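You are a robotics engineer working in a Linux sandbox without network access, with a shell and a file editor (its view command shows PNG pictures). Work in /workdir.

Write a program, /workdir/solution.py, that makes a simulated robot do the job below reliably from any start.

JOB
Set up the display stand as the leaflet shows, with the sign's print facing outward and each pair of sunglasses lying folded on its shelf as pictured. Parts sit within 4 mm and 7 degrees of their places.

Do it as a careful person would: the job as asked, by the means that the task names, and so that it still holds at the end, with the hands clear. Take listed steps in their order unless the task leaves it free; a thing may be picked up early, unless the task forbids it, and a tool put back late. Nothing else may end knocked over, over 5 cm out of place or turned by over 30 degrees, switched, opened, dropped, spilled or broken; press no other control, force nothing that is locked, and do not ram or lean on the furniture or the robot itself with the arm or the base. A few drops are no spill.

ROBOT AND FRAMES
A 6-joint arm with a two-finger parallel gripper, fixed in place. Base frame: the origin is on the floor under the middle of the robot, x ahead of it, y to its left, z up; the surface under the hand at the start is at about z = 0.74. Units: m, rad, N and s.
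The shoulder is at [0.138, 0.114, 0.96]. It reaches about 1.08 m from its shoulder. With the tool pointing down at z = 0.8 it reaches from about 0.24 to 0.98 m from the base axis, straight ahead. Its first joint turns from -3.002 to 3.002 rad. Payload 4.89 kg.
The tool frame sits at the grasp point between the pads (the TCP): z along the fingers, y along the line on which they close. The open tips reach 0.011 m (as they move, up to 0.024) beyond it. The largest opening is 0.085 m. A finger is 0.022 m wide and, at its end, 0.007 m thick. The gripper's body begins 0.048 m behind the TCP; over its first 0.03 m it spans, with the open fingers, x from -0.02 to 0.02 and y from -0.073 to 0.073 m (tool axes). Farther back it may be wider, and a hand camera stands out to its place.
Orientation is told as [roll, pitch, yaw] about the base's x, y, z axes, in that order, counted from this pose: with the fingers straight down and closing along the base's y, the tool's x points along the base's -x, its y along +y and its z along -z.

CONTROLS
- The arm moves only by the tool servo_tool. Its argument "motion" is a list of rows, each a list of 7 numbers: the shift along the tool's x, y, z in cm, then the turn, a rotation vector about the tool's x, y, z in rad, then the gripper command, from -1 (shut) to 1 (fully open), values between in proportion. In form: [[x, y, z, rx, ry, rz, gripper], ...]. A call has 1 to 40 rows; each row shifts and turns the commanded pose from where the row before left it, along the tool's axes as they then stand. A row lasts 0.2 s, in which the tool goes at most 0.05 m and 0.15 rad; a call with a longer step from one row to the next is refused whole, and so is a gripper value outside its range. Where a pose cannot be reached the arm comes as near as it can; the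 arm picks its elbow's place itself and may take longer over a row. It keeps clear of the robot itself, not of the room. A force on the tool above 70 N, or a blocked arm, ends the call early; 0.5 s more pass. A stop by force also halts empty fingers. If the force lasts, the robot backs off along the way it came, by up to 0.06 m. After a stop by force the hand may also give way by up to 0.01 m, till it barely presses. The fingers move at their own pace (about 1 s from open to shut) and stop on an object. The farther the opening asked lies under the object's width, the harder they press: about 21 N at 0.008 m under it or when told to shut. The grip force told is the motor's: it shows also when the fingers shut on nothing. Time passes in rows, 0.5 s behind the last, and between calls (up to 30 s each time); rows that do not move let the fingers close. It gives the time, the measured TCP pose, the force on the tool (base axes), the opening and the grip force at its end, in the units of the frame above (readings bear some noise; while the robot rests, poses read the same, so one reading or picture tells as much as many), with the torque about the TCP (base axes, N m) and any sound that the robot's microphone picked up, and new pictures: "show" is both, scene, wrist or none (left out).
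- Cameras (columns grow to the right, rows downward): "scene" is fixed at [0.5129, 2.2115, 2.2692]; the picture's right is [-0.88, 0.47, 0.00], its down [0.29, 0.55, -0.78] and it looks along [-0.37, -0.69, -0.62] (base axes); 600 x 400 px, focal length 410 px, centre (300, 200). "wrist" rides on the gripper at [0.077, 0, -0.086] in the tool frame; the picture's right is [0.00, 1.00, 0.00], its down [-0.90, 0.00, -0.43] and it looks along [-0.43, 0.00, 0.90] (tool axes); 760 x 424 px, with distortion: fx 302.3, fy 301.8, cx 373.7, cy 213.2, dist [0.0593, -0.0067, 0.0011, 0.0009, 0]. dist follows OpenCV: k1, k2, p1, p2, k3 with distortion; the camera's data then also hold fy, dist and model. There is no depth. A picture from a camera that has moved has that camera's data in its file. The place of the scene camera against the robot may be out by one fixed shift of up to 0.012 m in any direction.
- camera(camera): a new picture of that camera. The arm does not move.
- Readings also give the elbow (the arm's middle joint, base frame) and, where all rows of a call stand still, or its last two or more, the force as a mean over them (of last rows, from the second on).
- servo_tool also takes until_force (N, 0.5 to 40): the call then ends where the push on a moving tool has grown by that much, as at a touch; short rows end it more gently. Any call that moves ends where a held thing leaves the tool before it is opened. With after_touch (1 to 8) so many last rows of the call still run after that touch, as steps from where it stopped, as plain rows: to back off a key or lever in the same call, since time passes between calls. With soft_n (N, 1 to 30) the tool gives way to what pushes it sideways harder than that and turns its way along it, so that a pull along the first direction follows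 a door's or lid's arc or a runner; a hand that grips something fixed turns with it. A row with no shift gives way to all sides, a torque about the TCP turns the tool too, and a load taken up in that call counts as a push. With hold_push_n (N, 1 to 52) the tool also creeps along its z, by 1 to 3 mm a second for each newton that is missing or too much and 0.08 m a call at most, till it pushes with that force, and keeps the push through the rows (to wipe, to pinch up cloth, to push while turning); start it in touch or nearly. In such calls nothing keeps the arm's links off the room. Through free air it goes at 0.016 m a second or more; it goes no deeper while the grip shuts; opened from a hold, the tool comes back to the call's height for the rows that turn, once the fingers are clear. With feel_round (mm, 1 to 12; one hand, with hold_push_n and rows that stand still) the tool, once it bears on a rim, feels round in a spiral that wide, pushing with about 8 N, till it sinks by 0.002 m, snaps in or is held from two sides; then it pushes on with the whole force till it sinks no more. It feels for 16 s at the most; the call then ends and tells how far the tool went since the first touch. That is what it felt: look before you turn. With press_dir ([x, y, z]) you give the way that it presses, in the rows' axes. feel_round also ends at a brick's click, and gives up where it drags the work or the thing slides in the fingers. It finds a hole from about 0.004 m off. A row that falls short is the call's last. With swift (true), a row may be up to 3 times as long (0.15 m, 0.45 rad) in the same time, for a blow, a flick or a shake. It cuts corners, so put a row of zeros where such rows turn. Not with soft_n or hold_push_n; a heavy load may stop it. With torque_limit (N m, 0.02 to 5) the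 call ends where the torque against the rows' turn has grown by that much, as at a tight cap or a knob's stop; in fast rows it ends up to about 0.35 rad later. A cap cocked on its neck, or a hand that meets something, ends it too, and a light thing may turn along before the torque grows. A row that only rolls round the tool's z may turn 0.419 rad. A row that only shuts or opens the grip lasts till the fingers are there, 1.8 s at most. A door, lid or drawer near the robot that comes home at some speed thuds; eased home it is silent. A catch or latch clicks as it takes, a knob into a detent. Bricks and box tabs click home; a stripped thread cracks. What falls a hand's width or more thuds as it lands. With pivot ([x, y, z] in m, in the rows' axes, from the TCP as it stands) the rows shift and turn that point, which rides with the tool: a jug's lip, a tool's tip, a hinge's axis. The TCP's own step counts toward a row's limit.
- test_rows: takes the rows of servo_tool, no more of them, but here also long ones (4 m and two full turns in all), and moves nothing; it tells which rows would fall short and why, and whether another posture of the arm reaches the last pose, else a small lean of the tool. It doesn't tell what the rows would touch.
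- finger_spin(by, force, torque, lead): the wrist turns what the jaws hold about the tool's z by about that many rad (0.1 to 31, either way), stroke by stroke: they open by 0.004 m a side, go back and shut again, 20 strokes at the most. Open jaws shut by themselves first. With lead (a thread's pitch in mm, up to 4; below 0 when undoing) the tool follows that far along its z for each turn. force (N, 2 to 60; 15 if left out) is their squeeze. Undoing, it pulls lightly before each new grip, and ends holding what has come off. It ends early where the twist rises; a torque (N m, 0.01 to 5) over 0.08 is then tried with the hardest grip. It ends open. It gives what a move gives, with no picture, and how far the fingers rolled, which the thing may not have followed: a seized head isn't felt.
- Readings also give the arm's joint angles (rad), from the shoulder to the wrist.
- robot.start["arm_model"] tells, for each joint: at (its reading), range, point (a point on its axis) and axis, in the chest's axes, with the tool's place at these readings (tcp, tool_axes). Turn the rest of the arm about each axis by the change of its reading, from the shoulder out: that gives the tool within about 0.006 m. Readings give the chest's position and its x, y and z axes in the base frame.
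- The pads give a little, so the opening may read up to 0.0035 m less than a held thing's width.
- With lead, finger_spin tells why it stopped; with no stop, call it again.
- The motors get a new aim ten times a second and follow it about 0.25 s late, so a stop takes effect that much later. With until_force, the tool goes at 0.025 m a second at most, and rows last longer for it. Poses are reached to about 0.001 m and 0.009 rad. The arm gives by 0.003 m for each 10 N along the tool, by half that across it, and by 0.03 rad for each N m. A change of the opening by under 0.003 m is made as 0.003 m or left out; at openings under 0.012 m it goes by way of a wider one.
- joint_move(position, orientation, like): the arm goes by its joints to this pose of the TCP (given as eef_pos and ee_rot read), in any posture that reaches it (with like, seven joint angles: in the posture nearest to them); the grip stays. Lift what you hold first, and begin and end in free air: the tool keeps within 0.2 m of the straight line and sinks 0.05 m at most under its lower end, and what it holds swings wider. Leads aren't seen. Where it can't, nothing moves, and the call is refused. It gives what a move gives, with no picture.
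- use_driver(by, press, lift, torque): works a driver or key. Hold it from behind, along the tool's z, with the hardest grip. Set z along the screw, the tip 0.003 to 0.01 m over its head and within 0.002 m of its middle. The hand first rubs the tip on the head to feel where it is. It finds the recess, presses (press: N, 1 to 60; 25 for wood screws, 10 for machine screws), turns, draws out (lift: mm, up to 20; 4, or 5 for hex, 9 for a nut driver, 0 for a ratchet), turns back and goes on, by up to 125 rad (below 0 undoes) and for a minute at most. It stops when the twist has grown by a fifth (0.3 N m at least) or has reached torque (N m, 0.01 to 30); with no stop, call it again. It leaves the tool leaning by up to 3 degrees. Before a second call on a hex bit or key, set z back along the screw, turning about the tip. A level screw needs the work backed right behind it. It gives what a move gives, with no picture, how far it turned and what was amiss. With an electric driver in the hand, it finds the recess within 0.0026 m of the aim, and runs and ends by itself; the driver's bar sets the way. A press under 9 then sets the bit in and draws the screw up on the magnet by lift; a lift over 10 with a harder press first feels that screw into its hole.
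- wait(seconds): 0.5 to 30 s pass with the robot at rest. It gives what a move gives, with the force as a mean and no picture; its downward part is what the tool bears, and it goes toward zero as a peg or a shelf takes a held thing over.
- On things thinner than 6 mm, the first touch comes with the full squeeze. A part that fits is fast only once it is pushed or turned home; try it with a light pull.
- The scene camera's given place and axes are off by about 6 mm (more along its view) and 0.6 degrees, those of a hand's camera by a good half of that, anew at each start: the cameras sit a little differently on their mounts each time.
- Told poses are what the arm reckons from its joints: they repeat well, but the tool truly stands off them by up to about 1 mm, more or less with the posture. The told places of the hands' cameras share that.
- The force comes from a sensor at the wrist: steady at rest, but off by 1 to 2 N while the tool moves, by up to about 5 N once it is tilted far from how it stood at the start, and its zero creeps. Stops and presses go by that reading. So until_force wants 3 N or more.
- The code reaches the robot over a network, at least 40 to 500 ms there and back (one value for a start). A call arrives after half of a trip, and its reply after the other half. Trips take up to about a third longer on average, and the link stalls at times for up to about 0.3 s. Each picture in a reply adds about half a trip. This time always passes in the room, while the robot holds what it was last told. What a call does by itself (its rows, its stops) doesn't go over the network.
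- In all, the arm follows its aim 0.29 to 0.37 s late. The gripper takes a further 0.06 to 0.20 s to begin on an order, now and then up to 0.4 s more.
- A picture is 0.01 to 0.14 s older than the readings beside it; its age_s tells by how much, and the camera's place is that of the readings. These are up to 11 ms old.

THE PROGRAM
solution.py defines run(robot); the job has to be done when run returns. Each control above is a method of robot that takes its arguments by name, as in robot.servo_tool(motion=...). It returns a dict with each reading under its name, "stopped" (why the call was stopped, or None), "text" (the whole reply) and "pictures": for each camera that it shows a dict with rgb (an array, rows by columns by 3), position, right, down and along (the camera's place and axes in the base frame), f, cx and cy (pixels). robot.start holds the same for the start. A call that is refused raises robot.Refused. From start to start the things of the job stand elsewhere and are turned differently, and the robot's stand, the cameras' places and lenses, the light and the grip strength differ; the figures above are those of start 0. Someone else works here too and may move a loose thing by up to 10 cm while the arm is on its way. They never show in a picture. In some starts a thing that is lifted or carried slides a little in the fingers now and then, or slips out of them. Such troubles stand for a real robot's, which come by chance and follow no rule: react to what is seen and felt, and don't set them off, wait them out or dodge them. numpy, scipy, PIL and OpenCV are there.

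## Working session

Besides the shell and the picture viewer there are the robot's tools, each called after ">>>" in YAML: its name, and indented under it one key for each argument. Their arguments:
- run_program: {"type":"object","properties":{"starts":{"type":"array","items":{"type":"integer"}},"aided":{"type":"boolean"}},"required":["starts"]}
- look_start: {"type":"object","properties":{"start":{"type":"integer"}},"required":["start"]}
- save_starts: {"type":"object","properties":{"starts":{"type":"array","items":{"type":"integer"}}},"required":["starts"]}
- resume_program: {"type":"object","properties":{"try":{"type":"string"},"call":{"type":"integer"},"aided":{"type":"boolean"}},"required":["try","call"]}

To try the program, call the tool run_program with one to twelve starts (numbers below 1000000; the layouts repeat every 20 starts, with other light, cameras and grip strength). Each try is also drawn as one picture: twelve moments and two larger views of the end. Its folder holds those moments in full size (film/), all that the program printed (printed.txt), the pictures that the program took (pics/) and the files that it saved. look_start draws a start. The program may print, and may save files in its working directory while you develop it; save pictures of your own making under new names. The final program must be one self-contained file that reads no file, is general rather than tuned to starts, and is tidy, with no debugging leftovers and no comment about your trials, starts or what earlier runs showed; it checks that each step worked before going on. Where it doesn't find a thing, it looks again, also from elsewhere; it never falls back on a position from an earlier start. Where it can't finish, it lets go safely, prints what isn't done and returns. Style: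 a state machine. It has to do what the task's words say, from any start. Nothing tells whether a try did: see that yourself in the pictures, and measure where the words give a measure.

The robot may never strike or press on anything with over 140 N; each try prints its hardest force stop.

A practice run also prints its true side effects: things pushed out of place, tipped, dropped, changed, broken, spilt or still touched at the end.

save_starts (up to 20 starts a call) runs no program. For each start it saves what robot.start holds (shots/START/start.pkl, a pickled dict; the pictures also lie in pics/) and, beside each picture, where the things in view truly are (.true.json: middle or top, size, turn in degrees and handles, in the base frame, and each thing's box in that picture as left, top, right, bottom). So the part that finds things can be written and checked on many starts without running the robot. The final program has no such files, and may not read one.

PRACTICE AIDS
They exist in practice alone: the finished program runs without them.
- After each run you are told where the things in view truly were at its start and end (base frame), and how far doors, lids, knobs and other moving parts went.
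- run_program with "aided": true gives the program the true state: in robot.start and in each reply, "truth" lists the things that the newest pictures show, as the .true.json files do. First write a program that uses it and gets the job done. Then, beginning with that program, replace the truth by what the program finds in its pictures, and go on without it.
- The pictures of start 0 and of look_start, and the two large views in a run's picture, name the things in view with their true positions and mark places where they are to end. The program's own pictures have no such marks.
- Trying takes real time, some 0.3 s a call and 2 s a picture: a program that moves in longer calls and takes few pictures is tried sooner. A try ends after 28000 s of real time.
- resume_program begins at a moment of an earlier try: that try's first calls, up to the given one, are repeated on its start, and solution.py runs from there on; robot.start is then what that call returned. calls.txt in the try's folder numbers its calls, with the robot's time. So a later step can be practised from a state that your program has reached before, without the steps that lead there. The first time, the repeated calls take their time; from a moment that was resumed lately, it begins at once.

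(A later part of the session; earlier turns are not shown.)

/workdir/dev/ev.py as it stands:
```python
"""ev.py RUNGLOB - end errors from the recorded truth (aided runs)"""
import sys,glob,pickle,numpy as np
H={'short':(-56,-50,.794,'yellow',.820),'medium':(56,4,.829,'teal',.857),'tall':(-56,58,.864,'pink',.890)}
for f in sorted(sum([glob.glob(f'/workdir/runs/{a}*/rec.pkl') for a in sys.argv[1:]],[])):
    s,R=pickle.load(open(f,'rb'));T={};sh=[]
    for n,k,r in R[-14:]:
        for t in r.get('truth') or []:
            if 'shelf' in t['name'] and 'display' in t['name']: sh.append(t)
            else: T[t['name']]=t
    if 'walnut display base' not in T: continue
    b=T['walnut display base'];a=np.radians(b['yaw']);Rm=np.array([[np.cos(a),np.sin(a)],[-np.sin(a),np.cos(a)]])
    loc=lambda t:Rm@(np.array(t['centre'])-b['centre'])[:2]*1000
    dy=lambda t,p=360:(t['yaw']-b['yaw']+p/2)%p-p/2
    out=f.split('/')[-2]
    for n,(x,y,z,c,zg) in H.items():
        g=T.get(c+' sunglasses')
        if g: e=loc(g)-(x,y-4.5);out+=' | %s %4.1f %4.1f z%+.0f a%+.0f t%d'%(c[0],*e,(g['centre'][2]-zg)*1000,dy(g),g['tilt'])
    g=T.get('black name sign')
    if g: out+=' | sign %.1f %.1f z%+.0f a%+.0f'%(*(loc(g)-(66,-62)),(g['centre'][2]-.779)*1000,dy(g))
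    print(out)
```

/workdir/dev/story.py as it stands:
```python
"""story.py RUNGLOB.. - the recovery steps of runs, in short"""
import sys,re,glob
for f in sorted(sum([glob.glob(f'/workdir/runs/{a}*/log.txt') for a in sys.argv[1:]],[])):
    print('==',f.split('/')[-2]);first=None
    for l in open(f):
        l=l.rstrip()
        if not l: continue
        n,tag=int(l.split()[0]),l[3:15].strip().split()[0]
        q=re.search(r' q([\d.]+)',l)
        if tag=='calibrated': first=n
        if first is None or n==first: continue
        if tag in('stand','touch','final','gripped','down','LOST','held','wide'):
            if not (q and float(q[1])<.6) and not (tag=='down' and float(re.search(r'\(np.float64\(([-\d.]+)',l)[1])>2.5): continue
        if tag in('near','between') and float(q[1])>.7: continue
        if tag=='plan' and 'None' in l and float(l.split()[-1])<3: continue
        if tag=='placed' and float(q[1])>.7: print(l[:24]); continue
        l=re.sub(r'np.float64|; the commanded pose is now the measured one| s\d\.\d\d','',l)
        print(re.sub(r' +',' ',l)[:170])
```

>>> run_program:
  starts: [20,21,22,23,24,25,26,27,28,29]
  aided: true

```text
start 20: the program ran to its end; ended at 569 s after 253 calls; force stops 0; side effects: none; picture: runs/024_start20/film.png
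truly, at the start (base frame, m): walnut display base middle [0.514, -0.316, 0.754], turned 52.0 degrees; short brass post middle [0.736, -0.004, 0.77], turned -136.0 degrees; white display shelf middle [0.645, -0.09, 0.756], turned -136.0 degrees; yellow sunglasses middle [0.394, -0.578, 0.763], turned -131.0 degrees; medium brass post middle [0.793, -0.064, 0.787], turned -136.0 degrees; white display shelf middle [0.702, -0.15, 0.756], turned -136.0 degrees; teal sunglasses middle [0.332, -0.523, 0.765], turned -131.0 degrees; tall brass post middle [0.85, -0.124, 0.805], turned -136.0 degrees; white display shelf middle [0.76, -0.211, 0.756], turned -136.0 degrees; pink sunglasses middle [0.269, -0.468, 0.763], turned -131.0 degrees; black name sign middle [0.252, -0.615, 0.776], turned 139.0 degrees; teal sunglasses inner arm middle [0.345, -0.524, 0.752], turned to -0.0 degrees (shut 0.0, open 86.0); teal sunglasses outer arm middle [0.334, -0.535, 0.748], turned to -0.0 degrees (shut 0.0, open 86.0); display leaflet middle [0.755, -0.533, 0.873], turned -132.0 degrees; yellow sunglasses outer arm middle [0.399, -0.586, 0.748], turned to 0.7 degrees (shut 0.0, open 86.0); sample tray middle [0.312, -0.546, 0.749], turned -131.0 degrees
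truly, at the end (base frame, m): walnut display base middle [0.514, -0.315, 0.754], turned 52.0 degrees; white display shelf middle [0.52, -0.39, 0.794], turned 52.0 degrees; yellow sunglasses middle [0.524, -0.393, 0.82], turned 52.0 degrees; white display shelf middle [0.546, -0.268, 0.829], turned 52.0 degrees; teal sunglasses middle [0.551, -0.272, 0.857], turned 53.0 degrees; tall brass post middle [0.434, -0.324, 0.808], turned -128.0 degrees; white display shelf middle [0.434, -0.324, 0.864], turned 53.0 degrees; pink sunglasses middle [0.438, -0.326, 0.89], turned 53.0 degrees; black name sign middle [0.604, -0.301, 0.779], turned 52.0 degrees; teal sunglasses inner arm middle [0.538, -0.272, 0.844], turned to -0.0 degrees (shut 0.0, open 86.0); pink sunglasses inner arm middle [0.428, -0.322, 0.879], turned to -0.0 degrees (shut 0.0, open 86.0); teal sunglasses outer arm middle [0.548, -0.26, 0.84], turned to -0.0 degrees (shut 0.0, open 86.0); yellow sunglasses inner arm middle [0.514, -0.389, 0.809], turned to -0.0 degrees (shut 0.0, open 86.0); yellow sunglasses outer arm middle [0.518, -0.384, 0.805], turned to 0.7 degrees (shut 0.0, open 86.0); post tray middle [0.724, -0.13, 0.751], turned -136.0 degrees; display leaflet middle [0.755, -0.533, 0.873], turned -132.0 degrees
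truly, parts that move: teal sunglasses inner arm turns from 0 (shut) to 86 (open) degrees: -0 at the start, -0 to 0.3 on the way, -0 at the end; teal sunglasses outer arm turns from 0 (shut) to 86 (open) degrees: -0 at the start, -0 to 0.3 on the way, -0 at the end; yellow sunglasses outer arm turns from 0 (shut) to 86 (open) degrees: 0.7 at the start, 0.2 to 1.1 on the way, 0.7 at the end; pink sunglasses outer arm turns from 0 (shut) to 86 (open) degrees: 0.7 at the start, 0.7 to 0.7 on the way, 0.7 at the end; pink sunglasses inner arm turns from 0 (shut) to 86 (open) degrees: -0 at the start, -0 to 0.1 on the way, -0 at the end; brown sample box right lid wing turns from 90 (shut) to 0 (open) degrees: 0 at the start, 0 to 0 on the way, 0 at the end; brown sample box right side turns from 90 (shut) to 0 (open) degrees: 0 at the start, 0 to 0 on the way, 0 at the end; yellow sunglasses inner arm turns from 0 (shut) to 86 (open) degrees: -0 at the start, -0 to 0.1 on the way, -0 at the end

start 21: the program ran to its end; ended at 662 s after 271 calls; force stops 0; side effects: none; picture: runs/024_start21/film.png
truly, at the start (base frame, m): walnut display base middle [0.521, -0.223, 0.754], turned 126.0 degrees; white display shelf middle [0.647, -0.02, 0.756], turned -134.0 degrees; yellow sunglasses middle [0.363, -0.536, 0.763], turned -145.0 degrees; medium brass post middle [0.794, 0.011, 0.787], turned -134.0 degrees; white display shelf middle [0.707, -0.078, 0.756], turned -134.0 degrees; teal sunglasses middle [0.317, -0.469, 0.765], turned -145.0 degrees; tall brass post middle [0.853, -0.046, 0.805], turned -134.0 degrees; white display shelf middle [0.766, -0.136, 0.756], turned -134.0 degrees; pink sunglasses middle [0.268, -0.4, 0.763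], turned -145.0 degrees; black name sign middle [0.216, -0.538, 0.776], turned 125.0 degrees; teal sunglasses inner arm middle [0.328, -0.473, 0.752], turned to -0.0 degrees (shut 0.0, open 86.0); teal sunglasses outer arm middle [0.316, -0.481, 0.748], turned to -0.0 degrees (shut 0.0, open 86.0); sample tray middle [0.292, -0.486, 0.749], turned -145.0 degrees; yellow sunglasses inner arm middle [0.372, -0.543, 0.752], turned to -0.0 degrees (shut 0.0, open 86.0); yellow sunglasses outer arm middle [0.366, -0.546, 0.748], turned to 0.7 degrees (shut 0.0, open 86.0)
truly, at the end (base frame, m): walnut display base middle [0.521, -0.222, 0.754], turned 126.0 degrees; white display shelf middle [0.594, -0.238, 0.794], turned 125.0 degrees; yellow sunglasses middle [0.598, -0.235, 0.82], turned 125.0 degrees; white display shelf middle [0.485, -0.179, 0.829], turned 126.0 degrees; teal sunglasses middle [0.488, -0.177, 0.857], turned 126.0 degrees; tall brass post middle [0.507, -0.302, 0.808], turned -144.0 degrees; white display shelf middle [0.506, -0.302, 0.864], turned 126.0 degrees; pink sunglasses middle [0.51, -0.298, 0.89], turned 126.0 degrees; black name sign middle [0.532, -0.132, 0.779], turned 126.0 degrees; teal sunglasses inner arm middle [0.484, -0.189, 0.844], turned to -0.0 degrees (shut 0.0, open 86.0); pink sunglasses inner arm middle [0.504, -0.306, 0.879], turned to -0.0 degrees (shut 0.0, open 86.0); teal sunglasses outer arm middle [0.476, -0.176, 0.84], turned to -0.0 degrees (shut 0.0, open 86.0); pink sunglasses outer arm middle [0.501, -0.301, 0.875], turned to 0.6 degrees (shut 0.0, open 86.0); yellow sunglasses inner arm middle [0.592, -0.243, 0.809], turned to -0.0 degrees (shut 0.0, open 86.0); post tray middle [0.727, -0.057, 0.751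], turned -134.0 degrees; display leaflet middle [0.693, -0.513, 0.873], turned -137.0 degrees
truly, parts that move: teal sunglasses inner arm turns from 0 (shut) to 86 (open) degrees: -0 at the start, -0 to 0.3 on the way, -0 at the end; teal sunglasses outer arm turns from 0 (shut) to 86 (open) degrees: -0 at the start, -0 to 0.3 on the way, -0 at the end; yellow sunglasses inner arm turns from 0 (shut) to 86 (open) degrees: -0 at the start, -0 to 0.2 on the way, -0 at the end; yellow sunglasses outer arm turns from 0 (shut) to 86 (open) degrees: 0.7 at the start, 0.6 to 1.2 on the way, 0.7 at the end; pink sunglasses inner arm turns from 0 (shut) to 86 (open) degrees: -0 at the start, -0 to 0.1 on the way, -0 at the end; pink sunglasses outer arm turns from 0 (shut) to 86 (open) degrees: 0.7 at the start, 0.6 to 0.7 on the way, 0.6 at the end

start 22: the program ran to its end; ended at 591 s after 265 calls; force stops 0; side effects: none; picture: runs/024_start22/film.png
truly, at the start (base frame, m): walnut display base middle [0.503, -0.185, 0.754], turned 14.0 degrees; short brass post middle [0.729, 0.127, 0.77], turned -135.0 degrees; white display shelf middle [0.631, 0.042, 0.756], turned -157.0 degrees; yellow sunglasses middle [0.376, -0.458, 0.763], turned -134.0 degrees; medium brass post middle [0.788, 0.068, 0.787], turned -135.0 degrees; white display shelf middle [0.699, -0.021, 0.756], turned -135.0 degrees; teal sunglasses middle [0.318, -0.4, 0.765], turned -134.0 degrees; tall brass post middle [0.846, 0.009, 0.805], turned -135.0 degrees; white display shelf middle [0.758, -0.079, 0.756], turned -135.0 degrees; pink sunglasses middle [0.258, -0.342, 0.763], turned -134.0 degrees; black name sign middle [0.233, -0.487, 0.776], turned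 136.0 degrees; post tray middle [0.721, 0.001, 0.751], turned -135.0 degrees
truly, at the end (base frame, m): walnut display base middle [0.503, -0.184, 0.754], turned 14.0 degrees; white display shelf middle [0.461, -0.247, 0.794], turned -166.0 degrees; yellow sunglasses middle [0.377, -0.458, 0.763], turned -134.0 degrees; white display shelf middle [0.556, -0.167, 0.829], turned -166.0 degrees; teal sunglasses middle [0.318, -0.4, 0.765], turned -134.0 degrees; tall brass post middle [0.435, -0.142, 0.808], turned 104.0 degrees; white display shelf middle [0.582, -0.117, 0.779], turned -157.0 degrees; pink sunglasses middle [0.258, -0.342, 0.763], turned -134.0 degrees; black name sign middle [0.583, -0.229, 0.779], turned 14.0 degrees; post tray middle [0.721, 0.001, 0.751], turned -135.0 degrees; display leaflet middle [0.698, -0.418, 0.873], turned -144.0 degrees
truly, parts that move: yellow sunglasses outer arm turns from 0 (shut) to 86 (open) degrees: 0.7 at the start, 0.7 to 0.7 on the way, 0.7 at the end; teal sunglasses outer arm turns from 0 (shut) to 86 (open) degrees: -0 at the start, -0 to -0 on the way, -0 at the end; teal sunglasses inner arm turns from 0 (shut) to 86 (open) degrees: -0 at the start, -0 to -0 on the way, -0 at the end; pink sunglasses outer arm turns from 0 (shut) to 86 (open) degrees: 0.7 at the start, 0.7 to 0.7 on the way, 0.7 at the end; yellow sunglasses inner arm turns from 0 (shut) to 86 (open) degrees: -0 at the start, -0 to -0 on the way, -0 at the end; pink sunglasses inner arm turns from 0 (shut) to 86 (open) degrees: -0 at the start, -0 to -0 on the way, -0 at the end
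Not done: shelf for the tall post, yellow sunglasses, teal sunglasses, pink sunglasses

start 23: the program ran to its end; ended at 590 s after 261 calls; force stops 0; side effects: none; picture: runs/024_start23/film.png
truly, at the start (base frame, m): walnut display base middle [0.447, 0.128, 0.754], turned -119.0 degrees; short brass post middle [0.389, 0.532, 0.77], turned -96.0 degrees; white display shelf middle [0.375, 0.407, 0.756], turned -96.0 degrees; yellow sunglasses middle [0.534, -0.155, 0.763], turned -98.0 degrees; medium brass post middle [0.472, 0.523, 0.787], turned -96.0 degrees; white display shelf middle [0.458, 0.398, 0.756], turned -96.0 degrees; teal sunglasses middle [0.453, -0.143, 0.765], turned -98.0 degrees; tall brass post middle [0.554, 0.513, 0.805], turned -96.0 degrees; white display shelf middle [0.54, 0.389, 0.756], turned -96.0 degrees; pink sunglasses middle [0.37, -0.131, 0.763], turned -98.0 degrees; black name sign middle [0.435, -0.264, 0.776], turned 172.0 degrees; post tray middle [0.461, 0.428, 0.751], turned -96.0 degrees
truly, at the end (base frame, m): walnut display base middle [0.446, 0.116, 0.754], turned -119.0 degrees; white display shelf middle [0.429, 0.189, 0.794], turned -119.0 degrees; yellow sunglasses middle [0.425, 0.192, 0.82], turned -119.0 degrees; white display shelf middle [0.422, 0.065, 0.829], turned -119.0 degrees; teal sunglasses middle [0.418, 0.068, 0.857], turned -118.0 degrees; tall brass post middle [0.524, 0.137, 0.808], turned -119.0 degrees; white display shelf middle [0.524, 0.137, 0.864], turned -119.0 degrees; pink sunglasses middle [0.52, 0.139, 0.89], turned -118.0 degrees; black name sign middle [0.359, 0.088, 0.779], turned -119.0 degrees; pink sunglasses inner arm middle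 [0.531, 0.137, 0.879], turned to -0.0 degrees (shut 0.0, open 86.0); pink sunglasses outer arm middle [0.527, 0.132, 0.875], turned to 0.6 degrees (shut 0.0, open 86.0); teal sunglasses outer arm middle [0.423, 0.056, 0.84], turned to -0.0 degrees (shut 0.0, open 86.0); yellow sunglasses inner arm middle [0.435, 0.19, 0.809], turned to -0.0 degrees (shut 0.0, open 86.0); post tray middle [0.47, 0.378, 0.751], turned -99.0 degrees; display leaflet middle [0.749, 0.071, 0.873], turned -97.0 degrees
truly, parts that move: yellow sunglasses inner arm turns from 0 (shut) to 86 (open) degrees: -0 at the start, -0 to 0.1 on the way, -0 at the end; teal sunglasses inner arm turns from 0 (shut) to 86 (open) degrees: -0 at the start, -0 to 0.3 on the way, -0 at the end; teal sunglasses outer arm turns from 0 (shut) to 86 (open) degrees: -0 at the start, -0 to 0.3 on the way, -0 at the end; pink sunglasses inner arm turns from 0 (shut) to 86 (open) degrees: -0 at the start, -0 to 0.1 on the way, -0 at the end; pink sunglasses outer arm turns from 0 (shut) to 86 (open) degrees: 0.7 at the start, 0.6 to 0.7 on the way, 0.6 at the end; yellow sunglasses outer arm turns from 0 (shut) to 86 (open) degrees: 0.7 at the start, 0.2 to 1.1 on the way, 0.7 at the end; brown sample box right side turns from 90 (shut) to 0 (open) degrees: 0 at the start, 0 to 0 on the way, 0 at the end

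start 24: the program ran to its end; ended at 637 s after 288 calls; force stops 0; side effects: none; picture: runs/024_start24/film.png
truly, at the start (base frame, m): walnut display base middle [0.495, -0.254, 0.754], turned 121.0 degrees; short brass post middle [0.694, 0.091, 0.77], turned -135.0 degrees; white display shelf middle [0.574, -0.024, 0.756], turned 53.0 degrees; yellow sunglasses middle [0.339, -0.479, 0.763], turned -144.0 degrees; medium brass post middle [0.752, 0.032, 0.787], turned -135.0 degrees; white display shelf middle [0.664, -0.056, 0.756], turned -135.0 degrees; teal sunglasses middle [0.292, -0.412, 0.765], turned -144.0 degrees; tall brass post middle [0.811, -0.026, 0.805], turned -135.0 degrees; white display shelf middle [0.723, -0.115, 0.756], turned -135.0 degrees; pink sunglasses middle [0.242, -0.344, 0.763], turned -144.0 degrees; black name sign middle [0.192, -0.483, 0.776], turned 126.0 degrees; post tray middle [0.685, -0.035, 0.751], turned -135.0 degrees
truly, at the end (base frame, m): walnut display base middle [0.495, -0.253, 0.754], turned 121.0 degrees; white display shelf middle [0.474, -0.331, 0.864], turned -59.0 degrees; yellow sunglasses middle [0.571, -0.272, 0.82], turned 121.0 degrees; white display shelf middle [0.567, -0.275, 0.794], turned 121.0 degrees; teal sunglasses middle [0.469, -0.207, 0.857], turned 122.0 degrees; tall brass post middle [0.474, -0.331, 0.808], turned -149.0 degrees; white display shelf middle [0.463, -0.207, 0.829], turned 121.0 degrees; pink sunglasses middle [0.479, -0.33, 0.89], turned 121.0 degrees; black name sign middle [0.515, -0.165, 0.779], turned 121.0 degrees; teal sunglasses inner arm middle [0.464, -0.218, 0.844], turned to -0.0 degrees (shut 0.0, open 86.0); teal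 sunglasses outer arm middle [0.457, -0.205, 0.84], turned to -0.0 degrees (shut 0.0, open 86.0); pink sunglasses inner arm middle [0.472, -0.338, 0.879], turned to -0.0 degrees (shut 0.0, open 86.0); pink sunglasses outer arm middle [0.469, -0.333, 0.875], turned to 0.7 degrees (shut 0.0, open 86.0); yellow sunglasses inner arm middle [0.564, -0.28, 0.809], turned to -0.0 degrees (shut 0.0, open 86.0); display leaflet middle [0.719, -0.448, 0.873], turned -136.0 degrees; post tray middle [0.685, -0.035, 0.751], turned -135.0 degrees
truly, parts that move: yellow sunglasses inner arm turns from 0 (shut) to 86 (open) degrees: -0 at the start, -0 to 0.1 on the way, -0 at the end; teal sunglasses outer arm turns from 0 (shut) to 86 (open) degrees: -0 at the start, -0 to 0.3 on the way, -0 at the end; teal sunglasses inner arm turns from 0 (shut) to 86 (open) degrees: -0 at the start, -0 to 0.3 on the way, -0 at the end; pink sunglasses inner arm turns from 0 (shut) to 86 (open) degrees: -0 at the start, -0 to 0.1 on the way, -0 at the end; pink sunglasses outer arm turns from 0 (shut) to 86 (open) degrees: 0.7 at the start, 0.7 to 0.7 on the way, 0.7 at the end; yellow sunglasses outer arm turns from 0 (shut) to 86 (open) degrees: 0.7 at the start, 0.7 to 1.2 on the way, 0.7 at the end

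start 25: the program ran to its end; ended at 488 s after 230 calls; force stops 0; side effects: none; picture: runs/024_start25/film.png
truly, at the start (base frame, m): walnut display base middle [0.491, -0.245, 0.754], turned -67.0 degrees; short brass post middle [0.694, 0.091, 0.77], turned -135.0 degrees; white display shelf middle [0.605, 0.003, 0.756], turned -135.0 degrees; yellow sunglasses middle [0.34, -0.492, 0.763], turned -145.0 degrees; medium brass post middle [0.752, 0.032, 0.787], turned -135.0 degrees; white display shelf middle [0.689, -0.044, 0.756], turned -129.0 degrees; teal sunglasses middle [0.294, -0.423, 0.765], turned -146.0 degrees; tall brass post middle [0.811, -0.026, 0.805], turned -135.0 degrees; white display shelf middle [0.723, -0.115, 0.756], turned -135.0 degrees; pink sunglasses middle [0.246, -0.354, 0.763], turned -145.0 degrees; black name sign middle [0.193, -0.492, 0.776], turned 124.0 degrees; display leaflet middle [0.721, -0.434, 0.873], turned -133.0 degrees; post tray middle [0.685, -0.035, 0.751], turned -135.0 degrees
truly, at the end (base frame, m): walnut display base middle [0.491, -0.245, 0.754], turned -68.0 degrees; white display shelf middle [0.423, -0.212, 0.794], turned 112.0 degrees; yellow sunglasses middle [0.419, -0.216, 0.82], turned -68.0 degrees; white display shelf middle [0.516, -0.295, 0.829], turned 113.0 degrees; teal sunglasses middle [0.511, -0.295, 0.857], turned -67.0 degrees; white display shelf middle [0.523, -0.171, 0.864], turned 112.0 degrees; pink sunglasses middle [0.519, -0.175, 0.89], turned -68.0 degrees; black name sign middle [0.459, -0.329, 0.779], turned -68.0 degrees; pink sunglasses inner arm middle [0.528, -0.169, 0.879], turned to -0.0 degrees (shut 0.0, open 86.0); pink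 sunglasses outer arm middle [0.53, -0.175, 0.875], turned to 0.7 degrees (shut 0.0, open 86.0); teal sunglasses inner arm middle [0.517, -0.285, 0.844], turned to -0.0 degrees (shut 0.0, open 86.0); teal sunglasses outer arm middle [0.522, -0.299, 0.84], turned to -0.0 degrees (shut 0.0, open 86.0); yellow sunglasses inner arm middle [0.427, -0.209, 0.809], turned to -0.0 degrees (shut 0.0, open 86.0); yellow sunglasses outer arm middle [0.429, -0.215, 0.805], turned to 0.7 degrees (shut 0.0, open 86.0); display leaflet middle [0.721, -0.434, 0.873], turned -133.0 degrees; post tray middle [0.685, -0.035, 0.751], turned -135.0 degrees
truly, parts that move: pink sunglasses inner arm turns from 0 (shut) to 86 (open) degrees: -0 at the start, -0 to 0.1 on the way, -0 at the end; pink sunglasses outer arm turns from 0 (shut) to 86 (open) degrees: 0.7 at the start, 0.3 to 1 on the way, 0.7 at the end; yellow sunglasses outer arm turns from 0 (shut) to 86 (open) degrees: 0.7 at the start, 0.5 to 1.1 on the way, 0.7 at the end; teal sunglasses outer arm turns from 0 (shut) to 86 (open) degrees: -0 at the start, -0 to 0.3 on the way, -0 at the end; yellow sunglasses inner arm turns from 0 (shut) to 86 (open) degrees: -0 at the start, -0 to 0.1 on the way, -0 at the end; teal sunglasses inner arm turns from 0 (shut) to 86 (open) degrees: -0 at the start, -0 to 0.3 on the way, -0 at the end; brown sample box right side turns from 90 (shut) to 0 (open) degrees: 0 at the start, 0 to 0 on the way, 0 at the end

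start 26: the program ran to its end; ended at 505 s after 231 calls; force stops 0; side effects: none; picture: runs/024_start26/film.png
truly, at the start (base frame, m): walnut display base middle [0.417, -0.448, 0.754], turned -47.0 degrees; white display shelf middle [0.573, -0.165, 0.756], turned -136.0 degrees; yellow sunglasses middle [0.314, -0.662, 0.763], turned -126.0 degrees; medium brass post middle [0.72, -0.136, 0.787], turned -136.0 degrees; white display shelf middle [0.631, -0.224, 0.756], turned -136.0 degrees; teal sunglasses middle [0.248, -0.613, 0.765], turned -126.0 degrees; tall brass post middle [0.778, -0.196, 0.805], turned -136.0 degrees; white display shelf middle [0.689, -0.283, 0.756], turned -136.0 degrees; pink sunglasses middle [0.181, -0.564, 0.763], turned -126.0 degrees; black name sign middle [0.176, -0.711, 0.776], turned 144.0 degrees; post tray middle [0.652, -0.203, 0.751], turned -136.0 degrees
truly, at the end (base frame, m): walnut display base middle [0.417, -0.448, 0.754], turned -47.0 degrees; white display shelf middle [0.342, -0.441, 0.794], turned 132.0 degrees; yellow sunglasses middle [0.339, -0.445, 0.82], turned -48.0 degrees; white display shelf middle [0.458, -0.487, 0.829], turned 133.0 degrees; teal sunglasses middle [0.454, -0.491, 0.857], turned -47.0 degrees; white display shelf middle [0.422, -0.368, 0.864], turned 132.0 degrees; pink sunglasses middle [0.419, -0.372, 0.89], turned -48.0 degrees; black name sign middle [0.416, -0.539, 0.779], turned -47.0 degrees; pink sunglasses inner arm middle [0.424, -0.363, 0.879], turned to -0.0 degrees (shut 0.0, open 86.0); pink sunglasses outer arm middle [0.428, -0.368, 0.875], turned to 0.7 degrees (shut 0.0, open 86.0); teal sunglasses inner arm middle [0.456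, -0.479, 0.844], turned to -0.0 degrees (shut 0.0, open 86.0); teal sunglasses outer arm middle [0.466, -0.49, 0.84], turned to -0.0 degrees (shut 0.0, open 86.0); yellow sunglasses inner arm middle [0.344, -0.436, 0.809], turned to -0.0 degrees (shut 0.0, open 86.0); yellow sunglasses outer arm middle [0.348, -0.441, 0.805], turned to 0.7 degrees (shut 0.0, open 86.0); display leaflet middle [0.669, -0.596, 0.873], turned -139.0 degrees; post tray middle [0.653, -0.203, 0.751], turned -136.0 degrees
truly, parts that move: pink sunglasses outer arm turns from 0 (shut) to 86 (open) degrees: 0.7 at the start, 0.1 to 1 on the way, 0.7 at the end; teal sunglasses outer arm turns from 0 (shut) to 86 (open) degrees: -0 at the start, -0 to 6.4 on the way, -0 at the end; teal sunglasses inner arm turns from 0 (shut) to 86 (open) degrees: -0 at the start, -0 to 0.5 on the way, -0 at the end; yellow sunglasses inner arm turns from 0 (shut) to 86 (open) degrees: -0 at the start, -0 to 0.1 on the way, -0 at the end; yellow sunglasses outer arm turns from 0 (shut) to 86 (open) degrees: 0.7 at the start, 0.4 to 1.1 on the way, 0.7 at the end; pink sunglasses inner arm turns from 0 (shut) to 86 (open) degrees: -0 at the start, -0 to 0.1 on the way, -0 at the end

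start 27: the program ran to its end; ended at 503 s after 231 calls; force stops 0; side effects: none; picture: runs/024_start27/film.png
truly, at the start (base frame, m): walnut display base middle [0.466, -0.358, 0.754], turned -55.0 degrees; short brass post middle [0.702, -0.042, 0.77], turned -135.0 degrees; white display shelf middle [0.614, -0.13, 0.756], turned -135.0 degrees; yellow sunglasses middle [0.337, -0.658, 0.763], turned -141.0 degrees; medium brass post middle [0.761, -0.1, 0.787], turned -135.0 degrees; white display shelf middle [0.672, -0.189, 0.756], turned -135.0 degrees; teal sunglasses middle [0.286, -0.594, 0.765], turned -141.0 degrees; tall brass post middle [0.819, -0.159, 0.805], turned -135.0 degrees; white display shelf middle [0.731, -0.247, 0.756], turned -135.0 degrees; pink sunglasses middle [0.234, -0.528, 0.763], turned -141.0 degrees; black name sign middle [0.191, -0.67, 0.776], turned 129.0 degrees; post tray middle [0.693, -0.168, 0.751], turned -135.0 degrees
truly, at the end (base frame, m): walnut display base middle [0.466, -0.358, 0.754], turned -55.0 degrees; white display shelf middle [0.393, -0.341, 0.794], turned 125.0 degrees; yellow sunglasses middle [0.391, -0.346, 0.82], turned -55.0 degrees; white display shelf middle [0.502, -0.401, 0.829], turned 125.0 degrees; teal sunglasses middle [0.496, -0.403, 0.857], turned -54.0 degrees; tall brass post middle [0.481, -0.279, 0.808], turned -145.0 degrees; white display shelf middle [0.481, -0.279, 0.864], turned 125.0 degrees; pink sunglasses middle [0.478, -0.283, 0.89], turned -55.0 degrees; black name sign middle [0.454, -0.448, 0.779], turned -55.0 degrees; pink sunglasses inner arm middle [0.485, -0.275, 0.879], turned to -0.0 degrees (shut 0.0, open 86.0); pink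 sunglasses outer arm middle [0.488, -0.28, 0.875], turned to 0.7 degrees (shut 0.0, open 86.0); teal sunglasses inner arm middle [0.5, -0.391, 0.844], turned to -0.0 degrees (shut 0.0, open 86.0); teal sunglasses outer arm middle [0.509, -0.404, 0.84], turned to -0.0 degrees (shut 0.0, open 86.0); yellow sunglasses inner arm middle [0.397, -0.337, 0.809], turned to -0.0 degrees (shut 0.0, open 86.0); yellow sunglasses outer arm middle [0.401, -0.343, 0.805], turned to 0.7 degrees (shut 0.0, open 86.0); post tray middle [0.693, -0.168, 0.751], turned -135.0 degrees
truly, parts that move: pink sunglasses outer arm turns from 0 (shut) to 86 (open) degrees: 0.7 at the start, 0.2 to 1 on the way, 0.7 at the end; teal sunglasses outer arm turns from 0 (shut) to 86 (open) degrees: -0 at the start, -0 to 0.2 on the way, -0 at the end; teal sunglasses inner arm turns from 0 (shut) to 86 (open) degrees: -0 at the start, -0 to -0 on the way, -0 at the end; pink sunglasses inner arm turns from 0 (shut) to 86 (open) degrees: -0 at the start, -0 to 0.1 on the way, -0 at the end; yellow sunglasses outer arm turns from 0 (shut) to 86 (open) degrees: 0.7 at the start, 0.5 to 1.1 on the way, 0.7 at the end; brown sample box right side turns from 90 (shut) to 0 (open) degrees: 0 at the start, 0 to 0 on the way, 0 at the end; yellow sunglasses inner arm turns from 0 (shut) to 86 (open) degrees: -0 at the start, -0 to 0.1 on the way, -0 at the end

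start 28: the program ran to its end; ended at 614 s after 257 calls; force stops 0; side effects: none; picture: runs/024_start28/film.png
truly, at the start (base frame, m): walnut display base middle [0.425, -0.319, 0.754], turned 52.0 degrees; white display shelf middle [0.58, -0.095, 0.756], turned -140.0 degrees; yellow sunglasses middle [0.298, -0.595, 0.763], turned -134.0 degrees; medium brass post middle [0.729, -0.077, 0.787], turned -140.0 degrees; white display shelf middle [0.595, -0.175, 0.756], turned -134.0 degrees; teal sunglasses middle [0.24, -0.537, 0.765], turned -134.0 degrees; tall brass post middle [0.783, -0.14, 0.805], turned -140.0 degrees; white display shelf middle [0.688, -0.221, 0.756], turned -140.0 degrees; pink sunglasses middle [0.18, -0.478, 0.763], turned -134.0 degrees; black name sign middle [0.154, -0.624, 0.776], turned 136.0 degrees; post tray middle [0.657, -0.139, 0.751], turned -140.0 degrees
truly, at the end (base frame, m): walnut display base middle [0.425, -0.319, 0.754], turned 52.0 degrees; white display shelf middle [0.345, -0.328, 0.864], turned 53.0 degrees; yellow sunglasses middle [0.434, -0.396, 0.82], turned 52.0 degrees; white display shelf middle [0.456, -0.272, 0.829], turned 52.0 degrees; teal sunglasses middle [0.461, -0.276, 0.857], turned 53.0 degrees; white display shelf middle [0.43, -0.394, 0.794], turned 52.0 degrees; pink sunglasses middle [0.349, -0.331, 0.89], turned 53.0 degrees; black name sign middle [0.515, -0.304, 0.779], turned 53.0 degrees; teal sunglasses inner arm middle [0.449, -0.276, 0.844], turned to -0.0 degrees (shut 0.0, open 86.0); pink sunglasses inner arm middle [0.339, -0.327, 0.879], turned to -0.0 degrees (shut 0.0, open 86.0); teal sunglasses outer arm middle [0.458, -0.264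, 0.84], turned to -0.0 degrees (shut 0.0, open 86.0); yellow sunglasses inner arm middle [0.424, -0.393, 0.809], turned to -0.0 degrees (shut 0.0, open 86.0); yellow sunglasses outer arm middle [0.428, -0.388, 0.805], turned to 0.7 degrees (shut 0.0, open 86.0); post tray middle [0.657, -0.139, 0.751], turned -140.0 degrees; display leaflet middle [0.636, -0.593, 0.873], turned -133.0 degrees
truly, parts that move: pink sunglasses inner arm turns from 0 (shut) to 86 (open) degrees: -0 at the start, -0 to 0.1 on the way, -0 at the end; teal sunglasses outer arm turns from 0 (shut) to 86 (open) degrees: -0 at the start, -0 to 0.3 on the way, -0 at the end; pink sunglasses outer arm turns from 0 (shut) to 86 (open) degrees: 0.7 at the start, 0.7 to 0.7 on the way, 0.7 at the end; yellow sunglasses outer arm turns from 0 (shut) to 86 (open) degrees: 0.7 at the start, 0.2 to 1.1 on the way, 0.7 at the end; teal sunglasses inner arm turns from 0 (shut) to 86 (open) degrees: -0 at the start, -0 to 0.3 on the way, -0 at the end; yellow sunglasses inner arm turns from 0 (shut) to 86 (open) degrees: -0 at the start, -0 to 0.1 on the way, -0 at the end

start 29: the program ran to its end; ended at 483 s after 230 calls; force stops 0; side effects: none; picture: runs/024_start29/film.png
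truly, at the start (base frame, m): walnut display base middle [0.49, -0.245, 0.754], turned -79.0 degrees; short brass post middle [0.688, 0.088, 0.77], turned -136.0 degrees; white display shelf middle [0.599, 0.001, 0.756], turned -136.0 degrees; yellow sunglasses middle [0.346, -0.479, 0.763], turned -137.0 degrees; medium brass post middle [0.747, 0.029, 0.787], turned -136.0 degrees; white display shelf middle [0.657, -0.058, 0.756], turned -136.0 degrees; teal sunglasses middle [0.291, -0.418, 0.765], turned -138.0 degrees; tall brass post middle [0.805, -0.03, 0.805], turned -136.0 degrees; white display shelf middle [0.715, -0.118, 0.756], turned -136.0 degrees; pink sunglasses middle [0.234, -0.357, 0.763], turned -137.0 degrees; black name sign middle [0.2, -0.501, 0.776], turned 132.0 degrees; teal sunglasses inner arm middle [0.303, -0.421, 0.752], turned to -0.0 degrees (shut 0.0, open 86.0); teal sunglasses outer arm middle [0.291, -0.431, 0.748], turned to -0.0 degrees (shut 0.0, open 86.0); pink sunglasses inner arm middle [0.243, -0.362, 0.752], turned to -0.0 degrees (shut 0.0, open 86.0); sample tray middle [0.268, -0.438, 0.749], turned -138.0 degrees; pink sunglasses outer arm middle [0.238, -0.366, 0.748], turned to 0.7 degrees (shut 0.0, open 86.0)
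truly, at the end (base frame, m): walnut display base middle [0.49, -0.245, 0.754], turned -79.0 degrees; white display shelf middle [0.431, -0.199, 0.794], turned 101.0 degrees; yellow sunglasses middle [0.425, -0.201, 0.82], turned -80.0 degrees; white display shelf middle [0.505, -0.299, 0.829], turned 101.0 degrees; teal sunglasses middle [0.501, -0.3, 0.857], turned -79.0 degrees; white display shelf middle [0.537, -0.179, 0.864], turned 100.0 degrees; pink sunglasses middle [0.532, -0.18, 0.89], turned -79.0 degrees; black name sign middle [0.441, -0.321, 0.779], turned -79.0 degrees; pink sunglasses inner arm middle [0.542, -0.175, 0.879], turned to -0.0 degrees (shut 0.0, open 86.0); pink sunglasses outer arm middle [0.542, -0.182, 0.875], turned to 0.7 degrees (shut 0.0, open 86.0); teal sunglasses inner arm middle [0.509, -0.29, 0.844], turned to -0.0 degrees (shut 0.0, open 86.0); teal sunglasses outer arm middle [0.511, -0.306, 0.84], turned to -0.0 degrees (shut 0.0, open 86.0); yellow sunglasses inner arm middle [0.434, -0.196, 0.809], turned to -0.0 degrees (shut 0.0, open 86.0); yellow sunglasses outer arm middle [0.435, -0.202, 0.805], turned to 0.7 degrees (shut 0.0, open 86.0); post tray middle [0.679, -0.038, 0.751], turned -136.0 degrees; display leaflet middle [0.706, -0.451, 0.873], turned -126.0 degrees
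truly, parts that move: teal sunglasses inner arm turns from 0 (shut) to 86 (open) degrees: -0 at the start, -0 to 0.2 on the way, -0 at the end; teal sunglasses outer arm turns from 0 (shut) to 86 (open) degrees: -0 at the start, -0 to 0.2 on the way, -0 at the end; pink sunglasses inner arm turns from 0 (shut) to 86 (open) degrees: -0 at the start, -0 to 0.1 on the way, -0 at the end; pink sunglasses outer arm turns from 0 (shut) to 86 (open) degrees: 0.7 at the start, 0.1 to 1 on the way, 0.7 at the end; yellow sunglasses inner arm turns from 0 (shut) to 86 (open) degrees: -0 at the start, -0 to 0.1 on the way, -0 at the end; yellow sunglasses outer arm turns from 0 (shut) to 86 (open) degrees: 0.7 at the start, 0.2 to 1.1 on the way, 0.7 at the end
```

```bash
cd /workdir; python3 dev/story.py 024 | cut -c1-190 | head -120; python3 dev/ev.py 024 | cut -c1-200
```

```text
== 024_start20
 48 placed     short pos
 51 near medium po q0.64 d[ 2.5 0.9 -0.1] r[ 0. 0. 29.5] E[-0.1 -2.8 0.4] -1 t0
 71 placed     medium po
 92 placed     tall post
113 placed     sign     
131 placed     sh-short 
149 placed     sh-medium
161 !! stopped in row 7: the held thing left the tool
171 found sh-tall p q0.99 at [ 0.7582 -0.2113 0.7575] yaw 42.1 E[-1.4 -0.3 1.5] 0 t0 merit 0.93 slant 4
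189 placed     sh-tall p
207 placed     yellow su
225 placed     teal sung
243 placed     pink sung
== 024_start21
 48 placed     short pos
 69 placed     medium po
 90 placed     tall post
111 placed sign q0.69 d[-0.2 -0.1 0.8] r[-0.1 -0.2 -1.7] E[-0.6 -0.8 0.7] -2 t0
129 placed     sh-short 
167 placed     sh-medium
202 down sh-tall p ((3.9), [0.0, -0.3, 1.6], True)
203 down sh-tall p ((3.9), [-0.7, -0.3, 0.9], True)
206 placed     sh-tall p
225 placed     yellow su
243 placed     teal sung
261 placed     pink sung
== 024_start22
 48 placed     short pos
 69 placed     medium po
 90 placed     tall post
112 placed     sign     
130 placed     sh-short 
148 placed     sh-medium
160 !! stopped in row 17: the held thing left the tool
170 found sh-tall p q0.92 at [ 0.5826 -0.1169 0.7791] yaw -157.4 E[-0.6 0.1 0.1] -0 t0 merit 0.76 slant 0
170 plan sh-tall p None 9.6
176 bumped sh-tall p
177 plan sh-tall p None 10.7
183 bumped sh-tall p
184 plan sh-tall p None 11.4
189 bumped sh-tall p
190 plan sh-tall p None 11.3
196 bumped sh-tall p
197 plan sh-tall p None 11.8
203 bumped sh-tall p
204 plan sh-tall p None 11.7
209 bumped sh-tall p
210 plan sh-tall p None 11.6
215 bumped sh-tall p
216 plan sh-tall p None 11.7
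221 bumped sh-tall p
222 plan sh-tall p None 11.9
227 bumped sh-tall p
228 plan sh-tall p None 11.9
233 bumped sh-tall p
234 plan sh-tall p None 11.8
239 bumped sh-tall p
240 plan sh-tall p None 11.8
245 bumped sh-tall p
246 plan sh-tall p None 11.9
251 bumped sh-tall p
252 plan sh-tall p None 11.8
257 bumped sh-tall p
258 plan sh-tall p None 11.8
263 bumped sh-tall p
== 024_start23
 38 held short pos q0.56 d[ 1. 0. -0.1] r[-0. 1.1 0. ] E[0.1 3.3 1. ] 1 t9
 50 placed     short pos
 53 near medium po q0.00 d[0. 0. 0.] r[0. 0. 0.] E[48.4 20.2 0.3] -0 t0
 63 found sh-short q0.96 at [0.3822 0.3528 0.7562] yaw 81.9 E[-0.2 -0.2 0.2] -0 t0 merit 0.84 slant 0
 63 found sh-medium q0.83 at [0.4652 0.3425 0.756 ] yaw 81.7 E[-0.5 -0.3 0. ] -0 t0 merit 0.72 slant 0
 63 found tall post q0.96 at [0.5675 0.4585 0.805 ] yaw 77.6 E[ 0.6 -0.4 0. ] -3 t0 merit 0.72 slant 0
 63 found medium po q0.85 at [0.4848 0.4719 0.7877] yaw 78.2 E[-0.2 0.1 0.7] -3 t0 merit 0.66 slant 0
 63 found post tray q0.78 at [0.4695 0.379 0.7408] yaw -99.1 E[ -0.9 -0.6 -10.2] -0 t0
 84 placed     medium po
105 placed     tall post
126 placed     sign     
144 placed     sh-short 
164 placed     sh-medium
179 found sh-tall p q0.86 at [0.5477 0.3311 0.7566] yaw 80.9 E[ 0.2 -0.7 0.6] -0 t0 merit 0.77 slant 0
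197 placed     sh-tall p
215 placed     yellow su
228 held teal sung q0.52 d[-0.1 -1.3 0. ] r[ 2.1 -0.7 -0. ] E[0.3 0.9 1.1] -0 t2
228 wide teal sung q0.54 d[-0.5 -0.9 0.4] r[ 1.3 -1. -0.3] E[-0.1 0.5 0.7] -0 t2
233 placed     teal sung
251 placed     pink sung
== 024_start24
 49 placed     short pos
 70 placed     medium po
 73 near tall post q0.44 d[ 1.2 -0.5 0. ] r[ 0. 0. 35.2] E[-0.9 -0.8 0.4] 0 t0
 83 found tall post q0.97 at [ 0.811 -0.0263 0.8051] yaw 45.0 E[-0.2 -0.2 0.1] 0 t0 merit 0.79 slant 0
104 placed     tall post
125 placed     sign     
143 placed     sh-short 
155 !! stopped in row 15: the held thing left the tool
165 found sh-medium q0.95 at [ 0.6234 -0.1699 0.7612] yaw 169.1 E[-0.3 -0.2 0.2] 0 t14 merit 0.88 slant 14
183 placed     sh-medium
201 placed     sh-tall p
220 placed     yellow su
238 placed     teal sung
250 !! stopped in row 22: the held thing left the tool
260 found pink sung q0.98 at [ 0.4812 -0.3455 0.891 ] yaw 116.1 E[ 0.4 -0.4 0. ] 0 t4 merit 0.80 slant 3
278 placed     pink sung
== 024_start25
 48 placed     short pos
 69 placed     medium po
 90 placed     tall post
111 placed     sign     
129 placed     sh-short 
147 placed     sh-medium
165 placed     sh-tall p
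183 placed     yellow su
201 placed     teal sung
220 placed     pink sung
== 024_start26
 48 placed     short pos
 69 placed     medium po
 90 placed     tall post
111 placed     sign     
024_start20 | y  0.7 -1.4 z+0 a+0 t1 | t  0.7 -2.2 z+0 a+1 t0 | p  0.5 -0.4 z+0 a+1 t1 | sign 0.4 -0.3 z+0 a+0
024_start21 | y  0.2 -0.2 z+0 a-1 t1 | t -0.2  0.7 z+0 a+0 t0 | p  1.0  0.1 z+0 a+0 t1 | sign 0.3 0.2 z+0 a+0
024_start22 | y -132.5 -180.9 z-57 a-148 t1 | t -287.8 -164.3 z-92 a-148 t0 | p -219.9 -147.5 z-127 a-148 t1 | sign 0.7 -1.0 z+0 a+0
024_start23 | y -0.3 -0.7 z+0 a+0 t1 | t -0.4 -0.7 z+0 a+1 t0 | p  0.0  0.1 z+0 a+1 t1 | sign 0.7 -0.5 z+0 a+0
024_start24 | y  0.6 -0.9 z+0 a+0 t1 | t -3.2 -0.9 z+0 a+1 t0 | p -1.8 -0.1 z+0 a+0 t1 | sign -0.9 -0.5 z+0 a+0
024_start25 | y  2.1 -1.4 z+0 a+0 t1 | t -2.1  0.3 z+0 a+1 t0 | p  1.6 -1.3 z+0 a+0 t1 | sign -0.1 0.9 z+0 a+0
024_start26 | y  0.6 -0.5 z+0 a-1 t1 | t  0.7 -1.8 z+0 a+0 t0 | p  1.8 -0.2 z+0 a-1 t1 | sign -0.1 -0.8 z+0 a+0
024_start27 | y  3.2 -0.1 z+0 a+0 t1 | t -1.9 -0.7 z+0 a+1 t0 | p  1.4 -0.7 z+0 a+0 t1 | sign 0.8 0.5 z+0 a+0
024_start28 | y  0.9  0.0 z+0 a+0 t1 | t  0.0 -1.4 z+0 a+1 t0 | p -0.2 -1.0 z+0 a+1 t1 | sign 1.2 0.3 z+0 a+1
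024_start29 | y  0.4 -0.9 z+0 a-1 t1 | t  0.1  0.8 z+0 a+0 t0 | p  0.2  0.1 z+0 a+0 t1 | sign -0.7 -0.6 z+0 a+0
```

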